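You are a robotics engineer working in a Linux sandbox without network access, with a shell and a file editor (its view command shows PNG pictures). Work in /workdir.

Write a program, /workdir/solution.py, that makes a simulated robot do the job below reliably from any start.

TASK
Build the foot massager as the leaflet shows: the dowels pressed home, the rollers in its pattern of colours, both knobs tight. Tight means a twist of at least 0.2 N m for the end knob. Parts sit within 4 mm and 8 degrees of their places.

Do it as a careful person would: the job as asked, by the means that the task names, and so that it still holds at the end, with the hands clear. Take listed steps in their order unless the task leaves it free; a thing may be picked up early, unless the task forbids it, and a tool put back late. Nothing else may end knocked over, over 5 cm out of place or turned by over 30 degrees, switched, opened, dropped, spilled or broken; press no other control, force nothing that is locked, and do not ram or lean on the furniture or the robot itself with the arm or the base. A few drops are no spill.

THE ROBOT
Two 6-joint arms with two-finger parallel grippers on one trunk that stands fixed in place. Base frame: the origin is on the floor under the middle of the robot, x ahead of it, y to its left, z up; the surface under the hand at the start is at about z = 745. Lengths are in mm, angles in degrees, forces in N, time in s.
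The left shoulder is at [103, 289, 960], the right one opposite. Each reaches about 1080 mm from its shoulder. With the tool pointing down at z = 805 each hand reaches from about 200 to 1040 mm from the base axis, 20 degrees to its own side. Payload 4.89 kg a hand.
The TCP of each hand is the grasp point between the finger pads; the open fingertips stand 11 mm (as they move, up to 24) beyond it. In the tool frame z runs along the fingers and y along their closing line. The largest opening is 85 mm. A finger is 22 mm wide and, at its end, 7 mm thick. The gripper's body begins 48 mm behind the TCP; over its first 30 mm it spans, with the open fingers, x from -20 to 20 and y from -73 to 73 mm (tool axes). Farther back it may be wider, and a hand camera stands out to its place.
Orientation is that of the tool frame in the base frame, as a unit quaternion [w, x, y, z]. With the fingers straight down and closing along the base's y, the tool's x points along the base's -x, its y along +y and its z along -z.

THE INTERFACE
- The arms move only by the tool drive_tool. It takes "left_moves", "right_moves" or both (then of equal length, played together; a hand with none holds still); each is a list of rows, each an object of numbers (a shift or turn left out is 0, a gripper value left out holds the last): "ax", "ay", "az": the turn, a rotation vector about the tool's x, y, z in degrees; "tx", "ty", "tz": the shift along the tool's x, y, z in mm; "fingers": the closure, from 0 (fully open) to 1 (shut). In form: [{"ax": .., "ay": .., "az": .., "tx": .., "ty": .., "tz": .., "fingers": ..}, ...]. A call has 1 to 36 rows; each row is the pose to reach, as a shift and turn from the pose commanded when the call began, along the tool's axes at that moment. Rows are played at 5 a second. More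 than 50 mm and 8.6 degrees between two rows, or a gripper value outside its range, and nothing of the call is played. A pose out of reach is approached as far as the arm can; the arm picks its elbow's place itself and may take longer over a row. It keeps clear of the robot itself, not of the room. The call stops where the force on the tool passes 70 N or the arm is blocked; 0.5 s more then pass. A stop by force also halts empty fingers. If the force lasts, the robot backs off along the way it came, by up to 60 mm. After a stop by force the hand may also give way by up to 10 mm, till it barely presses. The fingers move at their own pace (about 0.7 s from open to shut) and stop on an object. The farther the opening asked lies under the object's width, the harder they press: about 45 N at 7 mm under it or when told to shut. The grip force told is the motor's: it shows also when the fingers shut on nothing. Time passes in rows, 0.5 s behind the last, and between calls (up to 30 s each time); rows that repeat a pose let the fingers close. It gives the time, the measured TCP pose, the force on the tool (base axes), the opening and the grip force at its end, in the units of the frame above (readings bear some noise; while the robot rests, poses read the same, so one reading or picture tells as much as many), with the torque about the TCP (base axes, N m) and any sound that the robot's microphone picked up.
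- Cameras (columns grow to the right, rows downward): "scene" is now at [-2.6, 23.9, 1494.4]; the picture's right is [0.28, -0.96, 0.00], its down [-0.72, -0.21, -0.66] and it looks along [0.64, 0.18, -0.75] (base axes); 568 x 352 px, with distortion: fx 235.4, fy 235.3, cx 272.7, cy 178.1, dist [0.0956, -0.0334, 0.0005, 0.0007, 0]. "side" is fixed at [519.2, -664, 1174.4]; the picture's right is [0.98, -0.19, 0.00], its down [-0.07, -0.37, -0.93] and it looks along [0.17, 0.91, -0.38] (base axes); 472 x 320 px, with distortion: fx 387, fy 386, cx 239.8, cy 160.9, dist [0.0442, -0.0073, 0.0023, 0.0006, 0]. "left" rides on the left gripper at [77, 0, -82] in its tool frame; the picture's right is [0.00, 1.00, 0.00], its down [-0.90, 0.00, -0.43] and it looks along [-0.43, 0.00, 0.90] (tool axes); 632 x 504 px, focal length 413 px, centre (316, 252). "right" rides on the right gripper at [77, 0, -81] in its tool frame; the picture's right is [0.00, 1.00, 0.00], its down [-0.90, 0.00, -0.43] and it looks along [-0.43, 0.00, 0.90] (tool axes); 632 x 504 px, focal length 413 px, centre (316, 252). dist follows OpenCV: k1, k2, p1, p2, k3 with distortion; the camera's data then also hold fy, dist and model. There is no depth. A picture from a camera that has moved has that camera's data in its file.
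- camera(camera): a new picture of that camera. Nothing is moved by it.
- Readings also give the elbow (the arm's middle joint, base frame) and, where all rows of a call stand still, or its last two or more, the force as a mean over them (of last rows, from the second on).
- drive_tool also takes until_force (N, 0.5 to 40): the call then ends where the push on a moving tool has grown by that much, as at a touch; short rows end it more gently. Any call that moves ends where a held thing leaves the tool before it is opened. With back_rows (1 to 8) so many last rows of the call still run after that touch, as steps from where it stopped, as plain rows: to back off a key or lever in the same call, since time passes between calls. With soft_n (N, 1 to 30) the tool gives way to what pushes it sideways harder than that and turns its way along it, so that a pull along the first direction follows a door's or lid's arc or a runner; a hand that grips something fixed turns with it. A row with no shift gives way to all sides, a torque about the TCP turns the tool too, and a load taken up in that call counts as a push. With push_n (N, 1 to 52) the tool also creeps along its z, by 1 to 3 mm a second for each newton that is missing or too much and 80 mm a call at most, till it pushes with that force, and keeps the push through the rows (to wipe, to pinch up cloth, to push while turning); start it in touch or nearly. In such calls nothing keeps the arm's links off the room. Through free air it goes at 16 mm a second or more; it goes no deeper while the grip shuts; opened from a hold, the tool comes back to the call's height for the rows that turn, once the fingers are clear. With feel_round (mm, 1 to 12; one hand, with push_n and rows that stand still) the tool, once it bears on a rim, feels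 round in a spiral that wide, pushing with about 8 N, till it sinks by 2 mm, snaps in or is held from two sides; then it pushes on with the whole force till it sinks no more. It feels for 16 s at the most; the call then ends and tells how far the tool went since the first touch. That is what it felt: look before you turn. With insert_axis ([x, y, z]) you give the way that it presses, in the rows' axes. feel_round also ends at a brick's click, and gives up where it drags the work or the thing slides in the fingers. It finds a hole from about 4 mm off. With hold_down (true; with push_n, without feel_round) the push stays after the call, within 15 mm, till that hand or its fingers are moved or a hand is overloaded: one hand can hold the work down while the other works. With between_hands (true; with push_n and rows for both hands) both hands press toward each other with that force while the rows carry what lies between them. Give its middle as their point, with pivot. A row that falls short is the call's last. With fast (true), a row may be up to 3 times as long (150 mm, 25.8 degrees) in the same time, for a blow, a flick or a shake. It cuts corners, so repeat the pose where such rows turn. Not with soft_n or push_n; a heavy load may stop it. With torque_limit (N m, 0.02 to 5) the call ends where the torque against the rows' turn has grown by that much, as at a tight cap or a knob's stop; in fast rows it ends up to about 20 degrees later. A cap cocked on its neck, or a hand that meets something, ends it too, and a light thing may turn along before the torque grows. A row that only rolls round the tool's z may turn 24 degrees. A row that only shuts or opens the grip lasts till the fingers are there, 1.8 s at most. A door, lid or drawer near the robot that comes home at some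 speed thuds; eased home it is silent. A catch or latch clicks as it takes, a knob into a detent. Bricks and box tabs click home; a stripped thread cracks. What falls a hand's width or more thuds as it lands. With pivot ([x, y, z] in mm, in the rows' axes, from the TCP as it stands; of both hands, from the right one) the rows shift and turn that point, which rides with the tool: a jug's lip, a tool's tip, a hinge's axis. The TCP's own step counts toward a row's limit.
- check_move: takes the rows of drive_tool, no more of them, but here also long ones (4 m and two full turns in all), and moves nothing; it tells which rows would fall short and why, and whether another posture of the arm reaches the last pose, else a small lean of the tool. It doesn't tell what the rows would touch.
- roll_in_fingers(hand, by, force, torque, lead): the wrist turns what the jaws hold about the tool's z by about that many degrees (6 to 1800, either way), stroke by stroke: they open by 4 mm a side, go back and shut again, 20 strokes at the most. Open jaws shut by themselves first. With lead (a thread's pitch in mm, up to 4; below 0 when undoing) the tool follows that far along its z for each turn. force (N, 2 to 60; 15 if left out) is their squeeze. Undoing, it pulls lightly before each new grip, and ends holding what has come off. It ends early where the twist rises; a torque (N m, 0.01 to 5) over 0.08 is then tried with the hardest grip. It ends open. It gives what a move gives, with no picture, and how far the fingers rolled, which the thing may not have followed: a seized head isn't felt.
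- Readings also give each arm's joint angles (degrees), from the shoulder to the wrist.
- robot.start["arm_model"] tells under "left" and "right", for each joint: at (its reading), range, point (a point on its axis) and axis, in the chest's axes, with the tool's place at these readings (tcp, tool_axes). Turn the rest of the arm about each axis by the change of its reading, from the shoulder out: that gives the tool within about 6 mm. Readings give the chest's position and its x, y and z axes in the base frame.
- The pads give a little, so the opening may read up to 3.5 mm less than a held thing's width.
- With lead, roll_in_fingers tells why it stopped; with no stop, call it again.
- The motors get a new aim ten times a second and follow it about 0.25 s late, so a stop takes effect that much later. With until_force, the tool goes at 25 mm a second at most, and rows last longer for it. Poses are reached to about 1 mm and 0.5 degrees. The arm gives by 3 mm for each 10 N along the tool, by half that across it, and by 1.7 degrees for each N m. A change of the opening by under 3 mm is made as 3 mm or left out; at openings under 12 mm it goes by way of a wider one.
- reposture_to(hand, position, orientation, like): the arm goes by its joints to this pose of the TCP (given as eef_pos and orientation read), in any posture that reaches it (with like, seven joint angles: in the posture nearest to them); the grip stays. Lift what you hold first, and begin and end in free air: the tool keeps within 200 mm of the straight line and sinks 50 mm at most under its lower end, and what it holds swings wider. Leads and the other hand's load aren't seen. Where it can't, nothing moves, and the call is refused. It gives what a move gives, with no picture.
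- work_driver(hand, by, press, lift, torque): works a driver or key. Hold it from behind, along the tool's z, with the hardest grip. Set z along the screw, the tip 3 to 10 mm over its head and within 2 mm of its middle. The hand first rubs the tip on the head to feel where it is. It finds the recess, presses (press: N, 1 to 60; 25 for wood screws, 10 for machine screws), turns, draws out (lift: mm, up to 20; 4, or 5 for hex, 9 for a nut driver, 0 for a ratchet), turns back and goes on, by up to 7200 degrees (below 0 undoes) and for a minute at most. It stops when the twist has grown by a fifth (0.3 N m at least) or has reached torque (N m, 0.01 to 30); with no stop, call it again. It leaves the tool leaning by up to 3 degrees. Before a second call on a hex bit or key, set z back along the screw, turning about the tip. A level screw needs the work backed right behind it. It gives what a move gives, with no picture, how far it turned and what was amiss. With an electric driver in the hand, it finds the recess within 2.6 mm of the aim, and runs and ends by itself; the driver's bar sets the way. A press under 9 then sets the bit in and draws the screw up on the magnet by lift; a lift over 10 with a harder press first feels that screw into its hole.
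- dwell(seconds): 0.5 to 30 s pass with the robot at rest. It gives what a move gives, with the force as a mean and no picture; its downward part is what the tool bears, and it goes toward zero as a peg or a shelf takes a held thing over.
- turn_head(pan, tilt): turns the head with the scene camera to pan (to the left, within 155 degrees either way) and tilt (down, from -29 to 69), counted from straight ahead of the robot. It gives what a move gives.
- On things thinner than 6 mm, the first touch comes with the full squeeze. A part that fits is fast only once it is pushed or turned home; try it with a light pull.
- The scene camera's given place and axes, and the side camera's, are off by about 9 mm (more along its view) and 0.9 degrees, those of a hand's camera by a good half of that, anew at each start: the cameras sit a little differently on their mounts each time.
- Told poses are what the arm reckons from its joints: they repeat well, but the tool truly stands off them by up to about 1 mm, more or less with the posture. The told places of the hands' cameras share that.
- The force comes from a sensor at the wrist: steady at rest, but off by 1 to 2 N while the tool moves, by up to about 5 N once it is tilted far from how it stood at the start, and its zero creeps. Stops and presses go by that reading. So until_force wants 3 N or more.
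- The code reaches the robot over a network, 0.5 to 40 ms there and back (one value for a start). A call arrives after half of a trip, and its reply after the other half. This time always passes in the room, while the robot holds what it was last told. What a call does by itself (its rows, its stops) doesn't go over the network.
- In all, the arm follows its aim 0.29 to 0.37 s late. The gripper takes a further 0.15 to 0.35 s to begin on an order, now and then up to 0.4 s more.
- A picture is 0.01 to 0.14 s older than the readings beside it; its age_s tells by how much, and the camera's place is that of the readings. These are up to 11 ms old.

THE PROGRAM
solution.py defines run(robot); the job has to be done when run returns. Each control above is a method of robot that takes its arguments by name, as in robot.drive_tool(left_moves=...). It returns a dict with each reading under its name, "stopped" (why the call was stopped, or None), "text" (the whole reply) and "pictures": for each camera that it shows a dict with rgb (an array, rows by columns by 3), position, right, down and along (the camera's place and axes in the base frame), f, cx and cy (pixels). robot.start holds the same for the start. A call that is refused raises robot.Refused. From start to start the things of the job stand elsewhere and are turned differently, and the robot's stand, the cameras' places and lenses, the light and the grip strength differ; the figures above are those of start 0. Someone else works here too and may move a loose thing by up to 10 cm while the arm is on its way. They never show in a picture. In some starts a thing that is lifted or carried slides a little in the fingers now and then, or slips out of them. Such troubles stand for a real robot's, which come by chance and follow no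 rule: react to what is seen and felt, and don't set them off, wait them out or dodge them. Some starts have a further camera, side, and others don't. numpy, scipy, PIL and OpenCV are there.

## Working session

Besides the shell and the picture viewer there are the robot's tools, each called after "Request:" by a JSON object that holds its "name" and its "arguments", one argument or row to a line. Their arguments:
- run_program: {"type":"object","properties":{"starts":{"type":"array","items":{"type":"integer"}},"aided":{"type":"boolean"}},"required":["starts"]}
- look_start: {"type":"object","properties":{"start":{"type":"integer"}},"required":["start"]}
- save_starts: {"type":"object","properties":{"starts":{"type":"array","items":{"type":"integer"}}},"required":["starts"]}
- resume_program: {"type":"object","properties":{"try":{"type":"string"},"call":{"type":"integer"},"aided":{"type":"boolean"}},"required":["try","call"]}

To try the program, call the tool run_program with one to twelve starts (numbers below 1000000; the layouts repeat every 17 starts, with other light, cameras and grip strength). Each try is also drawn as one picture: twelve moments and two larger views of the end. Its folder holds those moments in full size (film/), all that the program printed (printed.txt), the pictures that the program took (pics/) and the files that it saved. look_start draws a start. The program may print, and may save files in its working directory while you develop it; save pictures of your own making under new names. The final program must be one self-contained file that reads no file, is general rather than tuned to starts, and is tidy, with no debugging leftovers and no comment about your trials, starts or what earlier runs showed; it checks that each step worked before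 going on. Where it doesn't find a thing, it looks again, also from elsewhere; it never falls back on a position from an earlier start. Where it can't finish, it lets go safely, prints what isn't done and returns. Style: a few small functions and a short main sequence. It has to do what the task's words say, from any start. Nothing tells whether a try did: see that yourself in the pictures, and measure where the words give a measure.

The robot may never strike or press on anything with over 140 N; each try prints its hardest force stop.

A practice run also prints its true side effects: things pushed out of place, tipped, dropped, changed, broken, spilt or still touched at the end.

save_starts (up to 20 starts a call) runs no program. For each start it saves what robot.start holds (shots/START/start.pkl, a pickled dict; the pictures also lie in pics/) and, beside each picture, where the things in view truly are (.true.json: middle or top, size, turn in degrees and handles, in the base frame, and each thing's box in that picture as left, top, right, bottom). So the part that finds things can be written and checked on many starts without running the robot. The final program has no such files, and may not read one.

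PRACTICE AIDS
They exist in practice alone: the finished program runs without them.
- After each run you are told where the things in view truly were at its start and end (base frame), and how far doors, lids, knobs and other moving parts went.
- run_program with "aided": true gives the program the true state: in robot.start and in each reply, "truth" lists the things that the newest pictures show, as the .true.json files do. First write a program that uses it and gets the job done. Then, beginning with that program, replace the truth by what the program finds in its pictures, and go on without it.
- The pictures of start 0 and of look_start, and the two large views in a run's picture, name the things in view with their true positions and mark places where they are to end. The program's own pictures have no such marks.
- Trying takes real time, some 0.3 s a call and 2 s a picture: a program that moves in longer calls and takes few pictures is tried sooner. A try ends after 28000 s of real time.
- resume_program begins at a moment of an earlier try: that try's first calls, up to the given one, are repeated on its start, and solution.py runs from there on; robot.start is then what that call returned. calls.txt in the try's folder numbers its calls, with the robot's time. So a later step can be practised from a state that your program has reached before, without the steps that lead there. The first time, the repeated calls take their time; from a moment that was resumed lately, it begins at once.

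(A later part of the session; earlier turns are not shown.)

```bash
cd /workdir && sed -n '/STEP rail/,/STEP knob/p' runs/026_start35/log.txt | grep -v planks | cut -c1-130 | head -90
```

```text
STEP rail [  0.   0. 138.] call 338 t 572.6
 cost [8. 2.]
 pick rail [ 910.25 -342.15  745.  ] right [40. -0.]
  seen 0.91 [-0.06 -3.53  0.  ]
  gap 54.0 [ 0.2  0.3 -0.3  0.3 -0.1 -0.1]
  grip rail 0.81 [ 0.3  0.1 -1.4  0.  -0.7  0.1]
  grip rail 0.74 [ 0.3  0.1 -1.6 -0.1 -0.7  0. ]
  grip rail 0.82 [ 0.3  0.1 -1.5  0.1 -0.7  0.2]
  grip rail 0.8 [ 0.3  0.1 -1.5  0.2 -0.7  0.2]
  frame 0.69 [ 0.3  0.4 -0.3 -0.3] truth None
 put [45. -0.] at [ 672.56 -331.1   882.89]
  try True [-0.   0.3 23.9  0.9 -0.1 -0.1] z 161.8 [ 0.2 -0.5 -0.4]
  grip rail 0.87 [ 0.4  0.  -1.5  0.2 -0.5  0.1]
  try True [ 0.5 -0.3 24.8  0.3 -0.5 -0.1] z 162.7 [0.3 0.  0.7]
  grip rail 0.85 [ 0.4  0.1 -1.5  0.2 -0.6  0.1]
  try True [ 0.2 -0.3 23.2  0.6  0.1 -0.1] z 161.1 [ 0.6  0.7 -0.6]
  grip rail 0.88 [ 0.4  0.1 -1.5  0.3 -0.5  0.1]
  try True [-0.2  0.1 25.1  1.  -0.6 -0.1] z 163.0 [ 0.3 -0.2  1.9]
  grip rail 0.86 [ 0.4  0.1 -1.5  0.3 -0.5  0.1]
  try True [-0.   0.8 24.3  0.8 -0.2 -0.1] z 162.2 [-0.7 -1.   0.3]
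  grip rail 0.86 [ 0.4  0.1 -1.5  0.3 -0.6  0.1]
  try True [-0.3  0.2 25.4  0.7  0.1 -0.1] z 163.3 [ 0.9 -0.4  0. ]
  grip rail 0.92 [ 0.3  0.1 -1.5  0.1 -0.7  0.1]
  try True [-0.2 -0.4 25.4  0.2 -0.   0. ] z 163.3 [ 0.4 -0.2 -0.7]
  grip rail 0.85 [ 0.3  0.1 -1.5  0.1 -0.9  0.1]
  try True [-0.   0.  25.   0.6 -0.2  0.1] z 162.9 [ 0.8 -1.1  2. ]
  grip rail 0.85 [ 0.3  0.1 -1.4  0.1 -1.1  0.1]
  try True [ 0.2  0.  24.9 -0.1 -0.5  0.2] z 162.8 [ 0.1 -1.   0.4]
  grip rail 0.86 [ 0.3  0.1 -1.4  0.  -1.2  0.1]
SETBACK 405 a rail part would not go on
  grip rail 0.93 [ 0.3  0.1 -1.4  0.1 -1.2  0.2]
  grip rail 0.92 [ 0.3  0.1 -1.4  0.2 -1.2  0.2]
  grip rail 0.84 [ 0.2  0.1 -1.4  0.2 -1.1  0.2]
  grip rail 0.84 [ 0.2  0.1 -1.2  0.1 -1.2  0.1]
  grip rail 0.76 [ 0.3  0.1 -1.4  0.1 -1.   0.1]
  grip rail 0.91 [ 0.3  0.1 -1.3  0.1 -1.2  0.2]
  survey {'stand': 1, 'knob': 2}
  grip rail 0.83 [ 0.2  0.1 -1.7  0.  -0.9  0.1]
  grip rail 0.78 [ 0.3  0.1 -1.5  0.  -1.2  0.1]
  grip rail 0.77 [ 0.3  0.1 -1.4  0.1 -1.3  0.2]
  grip rail 0.81 [ 0.2  0.1 -1.5  0.2 -1.2  0.2]
  frame 0.71 [-0.8 -0.3 -0.4 -0.3] truth None
 put [46. -0.] at [ 672.23 -331.6   882.52]
  try True [-0.1 -0.4 24.6  0.6 -0.1  0. ] z 162.1 [-0.2 -1.9 -0.7]
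  grip rail 0.88 [ 0.3  0.1 -1.4  0.2 -1.3  0.2]
  try True [ 0.4 -0.1 25.4  0.6 -0.4 -0. ] z 163.0 [ 0.4 -0.7  1.9]
  grip rail 0.92 [ 0.3  0.1 -1.4  0.2 -1.5  0.2]
  try True [ 0.4  0.  23.9  0.3  0.1 -0. ] z 161.4 [ 1.8  0.4 -0.8]
  grip rail 0.85 [ 0.2  0.1 -1.4  0.2 -1.4  0.2]
  try True [-0.  -0.1 25.4  0.8 -0.6  0.2] z 162.9 [ 0.4 -0.6  2.4]
  grip rail 0.9 [ 0.3  0.1 -1.4  0.2 -1.4  0.2]
  try True [-0.1 -0.1 25.5  0.6 -0.1  0.2] z 163.0 [-0.5 -1.3  2. ]
  grip rail 0.85 [ 0.3  0.1 -1.5  0.2 -1.5  0.2]
  try True [ 0.2 -0.2 22.1  0.4  0.2 -0.4] z 159.6 [ 0.4 -0.8 -0.5]
  try True [-0.1 -0.4 16.3  0.5  0.3 -0.2] z 153.8 [ 0.8 -0.1  3.2]
  grip rail 0.84 [ 0.8  0.1 -1.1  0.2  3.8  0.1]
  try True [-0.  -0.7 26.2  0.3  0.   0.2] z 163.7 [0.3 0.2 1.2]
  grip rail 0.87 [ 0.8  0.1 -1.   0.2  3.8  0.1]
  try True [ 0.4  0.3 26.3  0.6 -0.  -0. ] z 163.8 [-0.3 -0.7 -0.1]
  grip rail 0.87 [ 0.8  0.1 -1.   0.1  3.8  0.1]
  try True [-0.1 -0.2 25.2  0.4 -0.5 -0.2] z 162.8 [-0.2 -0.4  0.1]
  grip rail 0.82 [ 0.8  0.1 -1.1  0.1  3.7  0.1]
SETBACK 494 a rail part would not go on
  grip rail 0.95 [ 0.8  0.1 -1.1  0.   3.8  0. ]
  grip rail 0.95 [ 0.8  0.1 -1.  -0.   3.9  0. ]
  grip rail 0.9 [ 0.8  0.1 -1.1 -0.1  3.9  0.1]
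  grip rail 0.85 [ 0.8 -0.  -0.9 -0.1  3.7 -0. ]
  grip rail 0.87 [ 0.7  0.2 -1.  -0.   3.8  0.1]
  grip rail 0.97 [ 0.8  0.1 -1.  -0.   3.9  0.1]
  survey {'stand': 1, 'knob': 2}
  grip rail 0.77 [ 0.8  0.1 -1.3 -0.1  3.9  0.1]
  grip rail 0.78 [ 0.8  0.1 -1.1 -0.2  3.7  0.1]
  grip rail 0.76 [ 0.8  0.1 -1.1 -0.1  3.7  0.2]
  grip rail 0.76 [ 0.8  0.1 -1.1 -0.1  3.7  0.1]
  frame 0.68 [-1.7 -0.3  0.4 -0.1] truth None
 put [46. -0.] at [ 671.54 -331.76  882.45]
  try True [ 0.  -0.2 -0.8  0.3 -0.5 -0.1] z 136.7 [-0.7 -1.6  1.8]
  try False [ 0.1 -0.3 -0.8 -0.  -0.5 -0.1] z 136.7 [-1.1 -1.5  6. ]
  frame 1.0 [ 0.4 -0.4 -0.7 -0. ] truth None
  on 1.0 [ 0.   0.  -0.1  0.   0.  -0. ]
STEP knob [ 81.   0. 154.] call 541 t 831.7
```

```bash
cd /workdir && ls && wc -l src/*.py && cat final.sh mk.sh && cat src/f_job.py
```

```text
cal.pkl
cal1.py
cal2.py
chk.sh
common.py
dev.py
devlog.py
e1.py
e2.py
e3.py
e4.py
e5.py
e6.py
e7.py
ed.py
exp1.py
exp10.py
exp11.py
exp2.py
exp3.py
exp4.py
exp5.py
exp6.py
exp7.py
exp8.py
exp9.py
final.sh
grab.py
lib0.py
mk.sh
pics
rp.py
runs
shots
solution.py
src
src_018
src_020
st.py
start0
stats.py
t1.py
t10.py
t11.py
t12.py
t13.py
t13m.py
t14.py
t15.py
t16.py
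t17.py
t18.py
t2.py
t20.py
t21.py
t22.py
t23.py
t24.py
t25.py
t26.py
t27.py
t28.py
t29.py
t3.py
t30.py
t31.py
t32.py
t33.py
t34.py
t35.py
t36.py
t37.py
t38.py
t39.py
t4.py
t40.py
t41.py
t42.py
t43.py
t44.py
t45.py
t46.py
t47.py
t48.py
t49.py
t5.py
t50.py
t51.py
t52.py
t53.py
t54.py
t55.py
t56.py
t57.py
t6.py
t7.py
t8.py
t9.py
tones.pkl
tri.py
v
vis.py
   89 src/a_head.py
  124 src/b_vision.py
  260 src/c_parts.py
  188 src/d_arm.py
  160 src/e_bench.py
  352 src/f_job.py
 1173 total
#!/bin/sh
cd /workdir && cat src/*.py | grep -v '# DEV$' > solution.py && python3 -c "import ast;ast.parse(open('/workdir/solution.py').read())" && wc -l solution.py
#!/bin/sh
# mk.sh [extra files]: builds solution.py
cd /workdir && cat src/*.py "$@" > solution.py && python3 -c "import ast;ast.parse(open('/workdir/solution.py').read())" && wc -l solution.py


# ---------------------------------------------------------------- the job

STEPS = ([Part('dowel', pose((x, 0, DOWEL_TOP - 143))) for x in DOWELS]
         + [Part(kind, pose((x, 0, BASE_TOP + 30 * n))) for n, layer in enumerate(STUDDED_LAYERS) for kind, x in zip(layer, DOWELS)]
         + [Part(kind, pose((x, 0, BASE_TOP + 40 * n))) for n, layer in enumerate(RIBBED_LAYERS) for kind, x in zip(layer, RODS)]
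         + [Part('rail', pose(UP * SHOULDER))] + [Part('knob', pose((x, 0, SHOULDER + 16))) for x in RODS])

# The heights of a part's underside where it first meets the frame, and where it is surely on its way.
ENTRY = {'dowel': (BASE_TOP, BASE_TOP - 3.5), 'red': (DOWEL_TOP, DOWEL_TOP - 10), 'brown': (DOWEL_TOP, DOWEL_TOP - 10),
         'ribbed': (ROD_TOP, SHOULDER - 10), 'rail': (ROD_TOP, SHOULDER + 4), 'knob': (ROD_TOP, ROD_TOP + 4)}
# How a part is lowered: mm a row, and the forces at which to stop, one after the other.
FEEL = {'dowel': (1.5, [14]), 'red': (5, [9]), 'brown': (5, [9]), 'ribbed': (4, [10]), 'rail': (1.5, [4, 12]), 'knob': (2, [5])}
NUDGES = [pose()] + [pose(2 * heading(angle)) for angle in (0, 180, 60, 240, 120, 300)]
TWISTS = [pose(turn=UP * angle) for angle in (1, -1)]


def best_take(bench, arm, part, tilt):
    return bench.best_pose(arm, part, tilt, part.pose, TABLE + 240, bench.posts(ignoring=part))


def best_put(bench, arm, step, tilt):
    """The best way to hold a part on the frame, as far down its peg as the hand has room."""
    if step.kind == 'knob' and tilt or step.kind == 'rail' and tilt < -14:
        return Choice(np.inf, None)
    goal, posts = bench.on_frame(step), bench.posts()
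    heights = np.arange(0, max(ENTRY[step.kind][1] - step.place[2] - 8, 1), 10)
    ways = [(bench.best_pose(arm, goal, tilt, raised(goal.pose, height), TABLE + 240, posts), height) for height in heights]
    return min((Choice(way.cost + height / 3, way.tool) for way, height in ways), key=cost_of)


def cost_of(choice):
    return choice[0]


def pick(bench, arm, part, tool):
    """Takes a loose part, after a close look at it."""
    say(' pick', part.kind, part.place, arm.side, np.round(yaw_and_tilt(tool)))  # DEV
    bench.use(arm).travel(raised(tool, 90), part.width + 16)
    before = part.place  # DEV
    if not part.confirmed([arm.look()], (16, 8, 4, 2)):
        say('  unseen', round(part.share, 2))  # DEV
        raise Setback(f'a {part.kind} part was no longer in its place')
    say('  seen', round(part.share, 2), part.place - before)  # DEV
    yaw, tilt = yaw_and_tilt(tool)
    upright = part.pose @ pose(turn=UP * part.symmetry * round((yaw - yaw_of(part.pose)) / part.symmetry))
    if arm.move(upright @ inverse(grip_on(part, tilt)), until_force=6):
        raise Setback(f'the fingers met something on the way to a {part.kind} part')
    arm.shut()
    say('  gap', arm.gap, show(inverse(grip_on(part, tilt)) @ inverse(arm.tool) @ upright))  # DEV
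    if abs(arm.gap - part.width) > 3:
        raise Setback(f'the fingers missed a {part.kind} part')
    bench.parts.remove(part)
    arm.held, arm.grip = part, inverse(arm.tool) @ upright
    arm.grip[1, 3] = grip_on(part, tilt)[1, 3]
    part.pose, arm.first_grip, arm.tilt = upright, arm.grip, round(tilt)
    arm.move(raised(arm.tool, 30), step=15)
    arm.rise(arm.safe_height())


def put_down(bench, arm, tool):
    """Stands the held part on the table."""
    part = arm.held
    tool = raised(tool, part.place[2] - (tool @ arm.grip)[2, 3])
    arm.travel(raised(tool, 40))
    arm.move(raised(tool, -6), step=10, until_force=4)
    part.pose = pose([*place_of(arm.load())[:2], part.place[2]], UP * yaw_of(arm.load()))
    say('  down', part.kind, show(arm.load()), arm.force)  # DEV
    arm.open(part.width + 14)
    bench.parts.append(part)
    arm.rise(arm.safe_height())


def free_spots(bench, part):
    spots = grid(bench.table, np.arange(70, 380, 50), np.arange(bench.middle - 400, min(bench.middle + 400, -120), 50))
    spots, posts = spots.reshape(-1, 3), bench.posts(ignoring=part)
    room = (np.linalg.norm(spots[:, None, :2] - posts[:, :2], axis=2) - posts[:, 2]).min(1)
    return [Part(part.kind, pose(spot, UP * yaw), part.fallen) for spot in spots[room > part.length / 2 + 25]
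            for yaw in range(0, part.symmetry, 45)]


def take(bench, parts, uses):
    """Takes one of some parts by a hold (arm, tilt) whose use costs little, if need be by way of a free spot."""
    uses = {hold: cost + 5 * (hold[0] is not bench.working) + 8 * bench.holds_tried.count(hold) for hold, cost in uses.items()}
    holds = [*product(bench.arms, TILTS), *uses]
    takes = {(part, hold): best_take(bench, hold[0], part, hold[1]) for part in parts for hold in dict.fromkeys(holds)}
    away = {part: np.linalg.norm(part.place - bench.frame.place) / 25 for part in parts}
    part, hold = min(product(parts, uses), key=lambda way: takes[way].cost + uses[way[1]] + away[way[0]])
    say(' cost', np.round([takes[part, hold].cost, uses[hold]]))  # DEV
    if np.isfinite(takes[part, hold].cost + uses[hold]):
        bench.holds_tried.append(hold)
        pick(bench, hold[0], part, takes[part, hold].tool)
        return hold[0]
    (part, (arm, tilt)), (user, user_tilt) = min(takes, key=lambda way: takes[way].cost), min(uses, key=uses.get)
    spots = [(best_take(bench, arm, spot, tilt).cost + best_take(bench, user, spot, user_tilt).cost
              + np.linalg.norm(spot.place - part.place) / 50, spot) for spot in free_spots(bench, part)]
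    cost, spot = min(spots, key=cost_of, default=(np.inf, None))
    say(' relay', cost, takes[part, (arm, tilt)].cost, uses[user, user_tilt])  # DEV
    if part.kind == 'dowel' or np.isinf(cost + takes[part, (arm, tilt)].cost + uses[user, user_tilt]):
        raise Setback(f'no {part.kind} part could be reached')
    pick(bench, arm, part, takes[part, (arm, tilt)].tool)
    put_down(bench, arm, best_take(bench, arm, spot, tilt).tool)
    pick(bench, user, part, best_take(bench, user, part, user_tilt).tool)
    return user


def stand_up(bench, part):
    """Turns a fallen part a quarter turn back: the hand takes it tilted one way and puts it down tilted the other."""
    arm = take(bench, [part], {(arm, 50): 0 for arm in bench.arms})
    arm.held, arm.tilt = Part(part.kind, part.pose, part.fallen - 1), arm.tilt - 90
    arm.grip = arm.grip @ toppled(part.kind, part.fallen) @ inverse(toppled(part.kind, arm.held.fallen))
    put_aside(bench, arm)


def put_aside(bench, arm):
    """Puts the held part on a free spot near where it was."""
    ways = [(best_take(bench, arm, spot, arm.tilt), np.linalg.norm(spot.place - arm.held.place))
            for spot in free_spots(bench, arm.held)]
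    cost, tool = min(((way.cost + distance / 50, way.tool) for way, distance in ways), key=cost_of, default=(np.inf, None))
    if np.isinf(cost):
        raise Setback('there was no free spot on the table')
    put_down(bench, arm, tool)


def fetch(bench, step):
    """Gets an upright part for a step into a hand that can fit it."""
    for arm in bench.arms:
        if arm.held:
            return arm
    while parts := [part for part in bench.parts if part.kind == step.kind]:
        if upright := [part for part in parts if not part.fallen]:
            return take(bench, upright, {(arm, tilt): best_put(bench, arm, step, tilt).cost for arm, tilt in product(bench.arms, TILTS)})
        stand_up(bench, max(parts, key=lambda part: part.share))
    raise Setback(f'no {step.kind} part was found')


def aim(bench, arm, step, tool):
    """Looks at the frame and the held part together; returns the pose at which to let the part go."""
    yaw, tilt = yaw_and_tilt(tool)
    goal = inverse(bench.frame.pose) @ tool @ grip_on(step, tilt)
    spots = [(50, 75), (-50, 75), (-50, -75), (50, -75)] if step.kind == 'rail' else [step.place[:2]]
    views = []
    for spot in carry(bench.frame.pose, [(x, y, ENTRY[step.kind][0]) for x, y in spots]):
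        tools = [viewpoint(spot + ahead * heading(yaw), yaw, tilt, height)
                 for height in (TABLE + 240, arm.safe_height()) for ahead in (0, 20, -20)]
        costs = bench.costs(arm, tools, arm.spheres(), bench.posts())
        views.append(Choice(costs.min(), tools[costs.argmin()]))
    pictures = []
    for view in [view for view in views if np.isfinite(view.cost)] or views[:1]:
        arm.travel(view.tool)
        pictures.append(arm.look())
    if not bench.measure_frame(pictures):
        raise Setback('the frame was no longer in its place')
    return bench.frame.pose @ goal


def gauge(bench, arm, hole):
    """Touches the frame beside a hole with the held dowel. That tells better than a picture how far it has slid."""
    arm.grip = arm.first_grip
    spots = [pose(aside * bench.frame.pose[:3, 1]) @ hole for aside in (15, -15)]
    spot = spots[bench.costs(arm, spots @ inverse(arm.grip), hand_spheres(arm.gap), bench.posts()).argmin()]
    arm.travel(raised(spot, 30) @ inverse(arm.grip))
    if not arm.bring(raised(spot, -8), step=2, until_force=FEEL['dowel'][1][0]):
        raise Setback('the dowel did not meet the frame')
    slid = arm.load()[2, 3] - spot[2, 3]
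    say('  gauge', round(slid, 1), arm.force)  # DEV
    arm.grip = inverse(arm.tool) @ raised(arm.load(), -slid)
    arm.bring(raised(spot, 10))
    arm.look()


def feel_in(arm, goal, entry, entered):
    """Lowers the held part from its entry height toward a pose. Where it does not enter, it is lifted clear again."""
    hover, (speed, forces) = raised(goal, entry + 4 - goal[2, 3]), FEEL[arm.held.kind]
    arm.line_up(hover)
    weight = arm.force[2]
    for force in forces:
        touched = arm.bring(raised(goal, -3), step=speed, until_force=force)
        say('  try', touched, show(inverse(goal) @ arm.load()), 'z', round(arm.load()[2, 3] - TABLE, 1), arm.force)  # DEV
        if not touched or arm.load()[2, 3] > entry - 3:
            break
    if arm.load()[2, 3] < entered:
        return True
    arm.look()
    arm.bring(hover)
    jammed = arm.force[2] < weight - 5
    if jammed:
        say('  JAMMED', arm.force)  # DEV
        arm.bring(goal, step=speed, until_force=20)
    return jammed


def set_on(bench, arm, step):
    """Lowers the held part into its hole or onto its pegs, feeling for the way in."""
    put = best_put(bench, bench.use(arm), step, arm.tilt)
    if np.isinf(put.cost):
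        put_down(bench, arm, best_take(bench, arm, arm.held, arm.tilt).tool)
        raise Setback('the frame was out of reach')
    goal = aim(bench, arm, step, put.tool)
    entry, entered = (bench.frame.place[2] + height for height in ENTRY[step.kind])
    say(' put', np.round(yaw_and_tilt(put.tool)), 'at', place_of(goal))  # DEV
    if step.kind == 'dowel':
        gauge(bench, arm, raised(goal, entry - goal[2, 3]))
    else:
        arm.travel(raised(goal, entry + 15 - goal[2, 3]) @ inverse(arm.grip))
    if not any(feel_in(arm, goal @ nudge, entry, entered) for nudge in NUDGES + TWISTS * (step.kind == 'rail')):
        raise Setback(f'a {step.kind} part would not go on')
    if step.kind == 'knob':
        start_thread(arm)
    arm.open(step.width + 14)
    arm.rise(arm.safe_height())


def upright_hold(bench, step):
    """The arm that best reaches a fitted part from straight above, and its tool pose there."""
    ways = [(best_put(bench, arm, step, 0), arm) for arm in bench.arms]
    way, arm = min(ways, key=lambda way: way[0].cost + 5 * (way[1] is not bench.working))
    if np.isinf(way.cost):
        raise Setback(f'the {step.kind} was out of reach')
    return bench.use(arm), way.tool


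def height_on_frame(bench, step):
    """Looks how far the part of a step stands above its place on the frame; None if it is not there."""
    top = bench.on_frame(step).place + UP * step.height
    views = (bench.view(arm, top, yaw_and_tilt(arm.tool)[0], TABLE + 240)
             for arm in sorted(bench.arms, key=lambda arm: arm is not bench.working))
    picture = next(filter(None, views), None)
    if not picture or not bench.measure_frame([picture], [step]) and not bench.measure_frame([picture]):
        raise Setback('the frame was not seen in its place')
    picture = bench.seen_from_above(picture, bench.frame.pose, bench.fitted, step.place[2] + step.height)
    spread = {'dowel': (1, 1, 2, 1, 1, 0), 'knob': (1, 1, 4, 0, 0, 0)}.get(step.kind, (1, 1, 1, 0, 0, 0))
    expected = bench.on_frame(step).pose
    found, share = locate([(picture, step.on_frame)], expected, spread, (12, 6, 2) if step.kind == 'knob' else (4, 2))
    say('  on', round(share, 2), show(inverse(expected) @ found))  # DEV
    return found[2, 3] - expected[2, 3] if share > .52 else None


def press_home(bench, step):
    """Presses a dowel down with the shut fingertips."""
    arm, tool = upright_hold(bench, step)
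    top = carry(bench.frame.pose, [*step.place[:2], DOWEL_TOP + fingertip(0)])
    tool = pose(top - place_of(tool)) @ tool
    arm.travel(raised(tool, 20), 0)
    arm.move(raised(tool, -5), step=3, until_force=5)
    say('  touch', place_of(arm.tool) - top, arm.force)  # DEV
    arm.drive([{}] * 8, push_n=50)
    proud = arm.tool[2, 3] - top[2]
    say('  press', place_of(arm.tool) - top, arm.force, arm.heard)  # DEV
    arm.rise(arm.safe_height())
    if proud > 2.3 and not any('snap' in hand.heard for hand in bench.arms):
        raise Setback('a dowel did not go home')


def turn(arm, by, rate, **options):
    rows = math.ceil(abs(by) / rate)
    arm.drive([{'az': by * (n + 1) / rows} for n in range(rows)], **options)
    say('  turn', round(by), place_of(arm.tool), round(float(arm.posture(arm.tool)[2])), arm.force, arm.moment, arm.gap, bool(arm.stopped))  # DEV
    return bool(arm.stopped)


def start_thread(arm):
    turn(arm, 160 - arm.posture(arm.tool)[2], 15, push_n=4, torque_limit=.12)


def regrip(arm, tool, roll):
    """Opens, rolls the wrist back to an angle and grips the knob again, no lower than a tool pose."""
    place = [*tool[:2, 3], max(arm.tool[2, 3], tool[2, 3])]
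    arm.open(40, lift=5)
    turn(arm, roll - arm.posture(arm.tool)[2], 24)
    arm.move(tool_pose(place, yaw_and_tilt(arm.tool)[0], 0))
    arm.shut()
    if abs(arm.gap - KINDS['knob'].width) > 3:
        raise Setback('the fingers missed a knob')


def tighten(bench, step):
    """Screws a knob down stroke by stroke. Pressing on it keeps the frame from turning along."""
    arm, tool = upright_hold(bench, step)
    arm.travel(raised(tool, 30), 40)
    arm.move(raised(tool, 6), until_force=5)
    tight = False
    for _ in range(12):
        regrip(arm, tool, -160)
        if turn(arm, 320, 9, push_n=10, torque_limit=.15):
            regrip(arm, tool, 0)
            arm.drive([{}] * 6, push_n=16)
            if tight := turn(arm, 28, .8, push_n=16, torque_limit=.38) or arm.moment[2] > .32:
                break
    arm.open(42, lift=5)
    arm.rise(arm.safe_height())
    height = height_on_frame(bench, step)
    if not tight or height is None or height > 5:
        raise Setback('a knob did not come down tight')


def clear_hands(bench):
    for arm in bench.arms:
        if not arm.held and arm.gap < 75:
            arm.open(min(arm.gap + 12, 85))
        arm.rise(arm.safe_height())


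def do_step(bench, step):
    """Fits a part and makes it fast. After a setback it takes stock of the table and tries again."""
    bench.holds_tried.clear()
    for arm in bench.arms:
        arm.heard = ''
    for attempt in range(6):
        try:
            if attempt:
                clear_hands(bench)
            if attempt or not bench.frame:
                bench.survey()
                say('  survey', dict(__import__('collections').Counter(p.kind for p in bench.parts)))  # DEV
            if not attempt or any(arm.held for arm in bench.arms) or height_on_frame(bench, step) is None:
                set_on(bench, fetch(bench, step), step)
                if height_on_frame(bench, step) is None:
                    raise Setback(f'a {step.kind} part did not stay in its place')
            if step.kind == 'dowel':
                press_home(bench, step)
            if step.kind == 'knob':
                tighten(bench, step)
            bench.fitted.append(step)
            return True
        except (Setback, bench.robot.Refused) as setback:
            say('SETBACK', len(bench.robot.calls), setback)  # DEV
            print('Setback:', setback)
    return False


def leave(bench):
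    """Puts back what is still held and takes the hands away."""
    for arm in bench.arms:
        with suppress(Setback, bench.robot.Refused):
            if arm.held:
                put_down(bench, arm, arm.held.pose @ inverse(arm.grip))
            clear_hands(bench)
            bench.park(arm)


def run(robot):
    bench = Bench(robot)
    for step in STEPS:
        say('STEP', step.kind, step.place, 'call', len(robot.calls), 't', robot.t)  # DEV
        if not do_step(bench, step):
            print('Not done:', ', '.join(step.kind for step in STEPS[len(bench.fitted):]))
            break
    leave(bench)
```

```bash
cd /workdir && cat src/a_head.py src/d_arm.py
```

```text
"""Builds the foot massager: dowels, rollers in the leaflet's pattern, side rail, knobs.

Lengths are in mm, angles in degrees, forces in N. A pose is a 4 x 4 matrix; that of a part
has its origin in the middle of the underside, with z up.
"""
import math
from collections import namedtuple
from contextlib import suppress
from copy import copy
from itertools import islice, product

import cv2
import numpy as np
from scipy.optimize import least_squares
from scipy.spatial.transform import Rotation

UP = np.array([0., 0., 1.])
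TABLE = 745.
DOWELS, RODS = (27, -27), (81, -81)                     # along the frame, left one first
BASE_TOP, SHOULDER, DOWEL_TOP, ROD_TOP = 16, 138, 150, 164      # above the table
TIP = 3.4                                               # the radius of a rod's threaded end
REACH = 807                                             # from a shoulder to the end of its forearm
STUDDED_LAYERS = [('brown', 'red'), ('red', 'brown')] * 2
RIBBED_LAYERS = [('ribbed', 'ribbed')] * 3


class Setback(Exception):
    """A step went wrong in a way that a fresh look and another attempt may put right."""


# ---------------------------------------------------------------- geometry

def wrap(angle):
    return (angle + 180) % 360 - 180


def heading(angle):
    return np.array([math.cos(math.radians(angle)), math.sin(math.radians(angle)), 0.])


def azimuth(vector):
    return math.degrees(math.atan2(vector[1], vector[0]))


def pose(place=(0, 0, 0), turn=(0, 0, 0)):
    """The pose at a place, turned by a rotation vector."""
    matrix = np.eye(4)
    matrix[:3, :3], matrix[:3, 3] = cv2.Rodrigues(np.radians(np.array(turn, float)))[0], place
    return matrix


def change_of(matrix):
    """The shift and the rotation vector of a pose."""
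    return np.r_[matrix[:3, 3], Rotation.from_matrix(matrix[:3, :3]).as_rotvec(degrees=True)]


def inverse(matrix):
    return np.linalg.inv(matrix)


def carry(matrix, points):
    return np.asarray(points) @ matrix[:3, :3].T + matrix[:3, 3]


def place_of(matrix):
    return matrix[:3, 3].copy()


def yaw_of(matrix):
    return azimuth(matrix[:3, 0])


def circle(radius, z, x=0):
    return np.array([radius * heading(a) + [x, 0, z] for a in range(0, 360, 10)])


def cylinder(radius, bottom, top, x=0):
    return np.vstack([circle(radius, bottom, x), circle(radius, top, x)])


def slab(length, width, radius, z):
    corner = np.array([radius * heading(a) + [length / 2 - radius, width / 2 - radius, z] for a in (0, 30, 60, 90)])
    return np.vstack([corner * [i, j, 1] for i, j in product((1, -1), repeat=2)])


def box(*spans):
    return np.array(list(product(*spans)), float)


# ---------------------------------------------------------------- the arms

def tool_pose(place, yaw, tilt):
    """Fingers down, the camera behind them as seen along yaw; a tilt below 0 points them ahead."""
    return pose(place, UP * yaw) @ pose(turn=(0, 180 + tilt, 0))


def yaw_and_tilt(tool):
    yaw = azimuth(tool[:3, 1]) - 90
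    return yaw, -math.degrees(math.asin(np.clip(tool[:3, 2] @ heading(yaw), -1, 1)))


def raised(matrix, by):
    return pose(UP * by) @ matrix


def fingertip(gap):
    """How far the fingertips stand beyond the TCP."""
    return np.interp(gap, (12, 40, 68, 85), (24, 22.5, 17, 11))


def grip_on(part, tilt):
    """The pose of an upright part in a tool that holds it with that tilt."""
    angle = math.radians(tilt)
    height = max(part.grip_height, 2.5 + part.pad * math.cos(angle) + 11 * abs(math.sin(angle)))
    return inverse(tool_pose(UP * height, 0, tilt) @ pose(UP * (part.pad - fingertip(part.width))))


def viewpoint(point, yaw, tilt, height):
    """The tool pose at a height from which the camera sees a point well clear of the fingers."""
    tool = tool_pose(UP * height, yaw, tilt)
    camera, ray = carry(tool, (77, 0, -82)), tool[:3, :3] @ (-.233, 0, .972)
    return pose(point - camera - ray * (point[2] - camera[2]) / ray[2]) @ tool


def hand_spheres(gap):
    """The gripper, its camera and the wrist as spheres in the tool frame: x, y, z, radius."""
    tip, half = fingertip(gap), gap / 2
    finger = [(half + 4.5, tip - 5, 5), (half + 7, tip - 16, 7), (half + 7, tip - 28, 7),
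              (half + 13, tip - 38, 10), (half + 21, tip - 49, 12)]
    return np.array([(x * (12 - radius / 2), side * y, z, radius) for y, z, radius in finger
                     for x in (-.65, .65) for side in (1, -1)]
                    + [(0, y, -68, 21) for y in (-42, -21, 0, 21, 42)] + [(0, y, -88, 21) for y in (-50, 50)]
                    + [(-40, y, z, 18) for y in (-15, 15) for z in (-98, -112)] + [(55, 0, -110, 18), (81, 0, -100, 26)]
                    + [(0, 0, -108, 32), (0, 0, -135, 40), (0, 0, -180, 45), (0, 0, -242, 62)])


class Arm:
    def __init__(self, robot, side):
        self.robot, self.side, self.sign = robot, side, 1 if side == 'left' else -1
        self.base = np.add(robot.start['arm_model'][side]['point'][0], robot.start['chest position'])
        self.held = self.grip = self.first_grip = self.tilt = None
        self.heard = ''
        self.read(robot.start)
        self.mount, self.mount_error = inverse(self.tool) @ told_pose(robot.start['pictures'][side]), 8

    def read(self, reply):
        self.tool = pose(reply[self.side + '_eef_pos'])
        self.tool[:3, :3] = Rotation.from_quat(np.roll(reply[self.side + '_orientation'], -1)).as_matrix()
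        self.gap = reply[self.side + '_finger_gap']
        self.force, self.moment = np.array(reply[self.side + '_force']), np.array(reply[self.side + '_moment'])
        self.stopped = reply.get('stopped') or next((key for key in reply if 'leant on' in key), None)
        self.heard += str(reply.get('heard') or '')

    def posture(self, tools):
        """For tool poses: three points along the wrist's housing, how far the arm stretches, and the wrist's roll."""
        along, wrist = tools[..., :3, 2], tools[..., :3, 3] - 242 * tools[..., :3, 2] - self.base
        swing = np.arctan2(wrist[..., 1], wrist[..., 0]) + self.sign * np.arcsin(
            134 / np.maximum(np.hypot(wrist[..., 0], wrist[..., 1]), 134))
        across = np.stack([-np.sin(swing), np.cos(swing), 0 * swing], -1)
        link = np.cross(along, across)
        link /= np.linalg.norm(link, axis=-1, keepdims=True)
        housing = np.stack([wrist - 100 * link + self.sign * aside * across for aside in (134, 67, 0)], -2)
        roll = np.degrees(np.arctan2((link * tools[..., :3, 1]).sum(-1), -(link * tools[..., :3, 0]).sum(-1)))
        return self.base + housing, np.linalg.norm(housing[..., 0, :], axis=-1), roll

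    def within_reach(self, tool):
        """A pose, drawn toward the shoulder if the arm is too short for it."""
        while self.posture(tool)[1] > REACH + 2:
            tool = pose(-heading(azimuth(place_of(tool) - self.base))) @ tool
        return tool

    def path(self, goal, step):
        """Poses on the straight way to a goal, turning the way that the wrist allows."""
        start, end = place_of(self.tool), place_of(goal)
        (yaw, tilt), (end_yaw, end_tilt) = yaw_and_tilt(self.tool), yaw_and_tilt(goal)
        housing, _, roll = self.posture(np.array([self.tool, goal]))
        turn = roll[0] - roll[1] + wrap(azimuth(housing[1, 0] - self.base) - azimuth(housing[0, 0] - self.base))
        turn += wrap(end_yaw - yaw - turn)
        rows = math.ceil(max(np.linalg.norm(end - start) / step, math.hypot(turn, end_tilt - tilt) / 7.5, 1))
        poses = [tool_pose(start + (end - start) * t, yaw + turn * t, tilt + (end_tilt - tilt) * t)
                 for t in np.arange(1, rows) / rows]
        return [*map(self.within_reach, poses), goal]

    def drive(self, rows, **options):
        self.read(self.robot.drive_tool(**{self.side + '_moves': rows}, **options))

    def move(self, goal, gap=None, step=40, **options):
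        """Goes straight to a pose. With until_force, it tells whether it touched something on the way."""
        for _ in range(4):
            poses = self.path(goal, step)
            rows = [dict(zip(('tx', 'ty', 'tz', 'ax', 'ay', 'az'), change_of(shift).tolist()))
                    for shift in inverse(self.tool) @ poses[:35]]
            if gap is not None:
                rows[0]['fingers'] = 1 - gap / 85
            self.drive(rows + rows[-1:], **options)
            self.check_hold()
            arrived = len(poses) == len(rows) and np.linalg.norm(place_of(self.tool) - place_of(goal)) < 4
            if 'until_force' in options and len(poses) == len(rows):
                return bool(self.stopped) or not arrived
            if arrived:
                return False
            if self.stopped:
                break
        raise Setback(f'the {self.side} arm did not get where it should: {self.stopped}')

    def rise(self, height):
        if self.tool[2, 3] < height - 3:
            self.move(self.within_reach(raised(self.tool, height - self.tool[2, 3])))

    def safe_height(self):
        """The TCP height at which the hand and its load pass over everything on the table."""
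        return TABLE + (335 if self.held and self.held.kind == 'dowel' else 240)

    def travel(self, goal, gap=None):
        """Goes up, across and down to a pose."""
        self.rise(self.safe_height())
        self.move(self.within_reach(raised(goal, max(0, self.safe_height() - goal[2, 3]))), gap)
        if goal[2, 3] < self.safe_height():
            self.move(self.within_reach(goal))

    def open(self, gap, lift=0):
        self.held = None
        self.drive([{'fingers': 1 - gap / 85}, {'tz': -lift}])

    def shut(self):
        self.drive([{'fingers': 1.}] * 2)

    def check_hold(self):
        if self.held and self.gap < self.held.width - 6:
            kind, self.held = self.held.kind, None
            raise Setback(f'a {kind} part slipped out of the fingers')

    def load(self):
        """The pose of the held part."""
        return self.tool @ self.grip

    def spheres(self):
        """The hand and what it holds, as spheres in the tool frame."""
        if not self.held:
            return hand_spheres(85)
        load = [[*point, self.held.width / 2] for point in carry(self.grip, self.held.spine())]
        return np.vstack([hand_spheres(self.gap), load])

    def bring(self, goal, **options):
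        """Moves the held part to a pose."""
        return self.move(goal @ inverse(self.grip), **options)

    def line_up(self, goal):
        """Brings the held part to a pose, then corrects what the arm missed."""
        for _ in range(4):
            self.bring(goal)
            if abs(carry(self.load() - goal, self.held.spine()))[:, :2].max() < .4:
                break

    def look(self):
        data = self.robot.camera(camera=self.side)['pictures'][self.side]
        tip, half, margin = fingertip(self.gap), self.gap / 2, self.mount_error
        fingers = [box((-11 - margin, 11 + margin), (side * (half - margin), side * (half + width + margin)),
                       (tip - back + margin, tip - 60))
                   for side in (1, -1) for width, back in ((8, 0), (14, 6), (34, 33), (45, 55))]
        picture = Picture(data, self.mount, self.tool).without(carry(self.tool, body) for body in fingers)
        if self.held:
            self.measure_grip(picture)
            return picture.without([carry(self.load(), self.held.body(2))])
        return picture

    def measure_grip(self, picture):
        """Finds how the held part sits in the fingers. Of a dowel, a picture tells only how it has swung."""
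        middle = pose(UP * self.held.grip_height)
        views = [(picture, [(body - place_of(middle), cue) for body, cue in self.held.in_hand])]
        slides, spread = ([0], (0, 1, 0, .3, 3, 0)) if self.held.kind == 'dowel' else ([0, 7, 14, 21], (3, 1, 3, .3, 3, .3))
        guesses = [(0, (8, 4, 3))] + [(slid, (20, 10, 5, 3)) for slid in slides]
        found, share = max((locate(views, raised(self.load() @ middle, -slid), spread, reaches) for slid, reaches in guesses),
                           key=lambda fit: fit[1])
        say('  grip', self.held.kind, round(share, 2), show(inverse(self.tool @ self.first_grip @ middle) @ found))  # DEV
        if share > .5:
            self.grip = inverse(self.tool) @ found @ inverse(middle)
```

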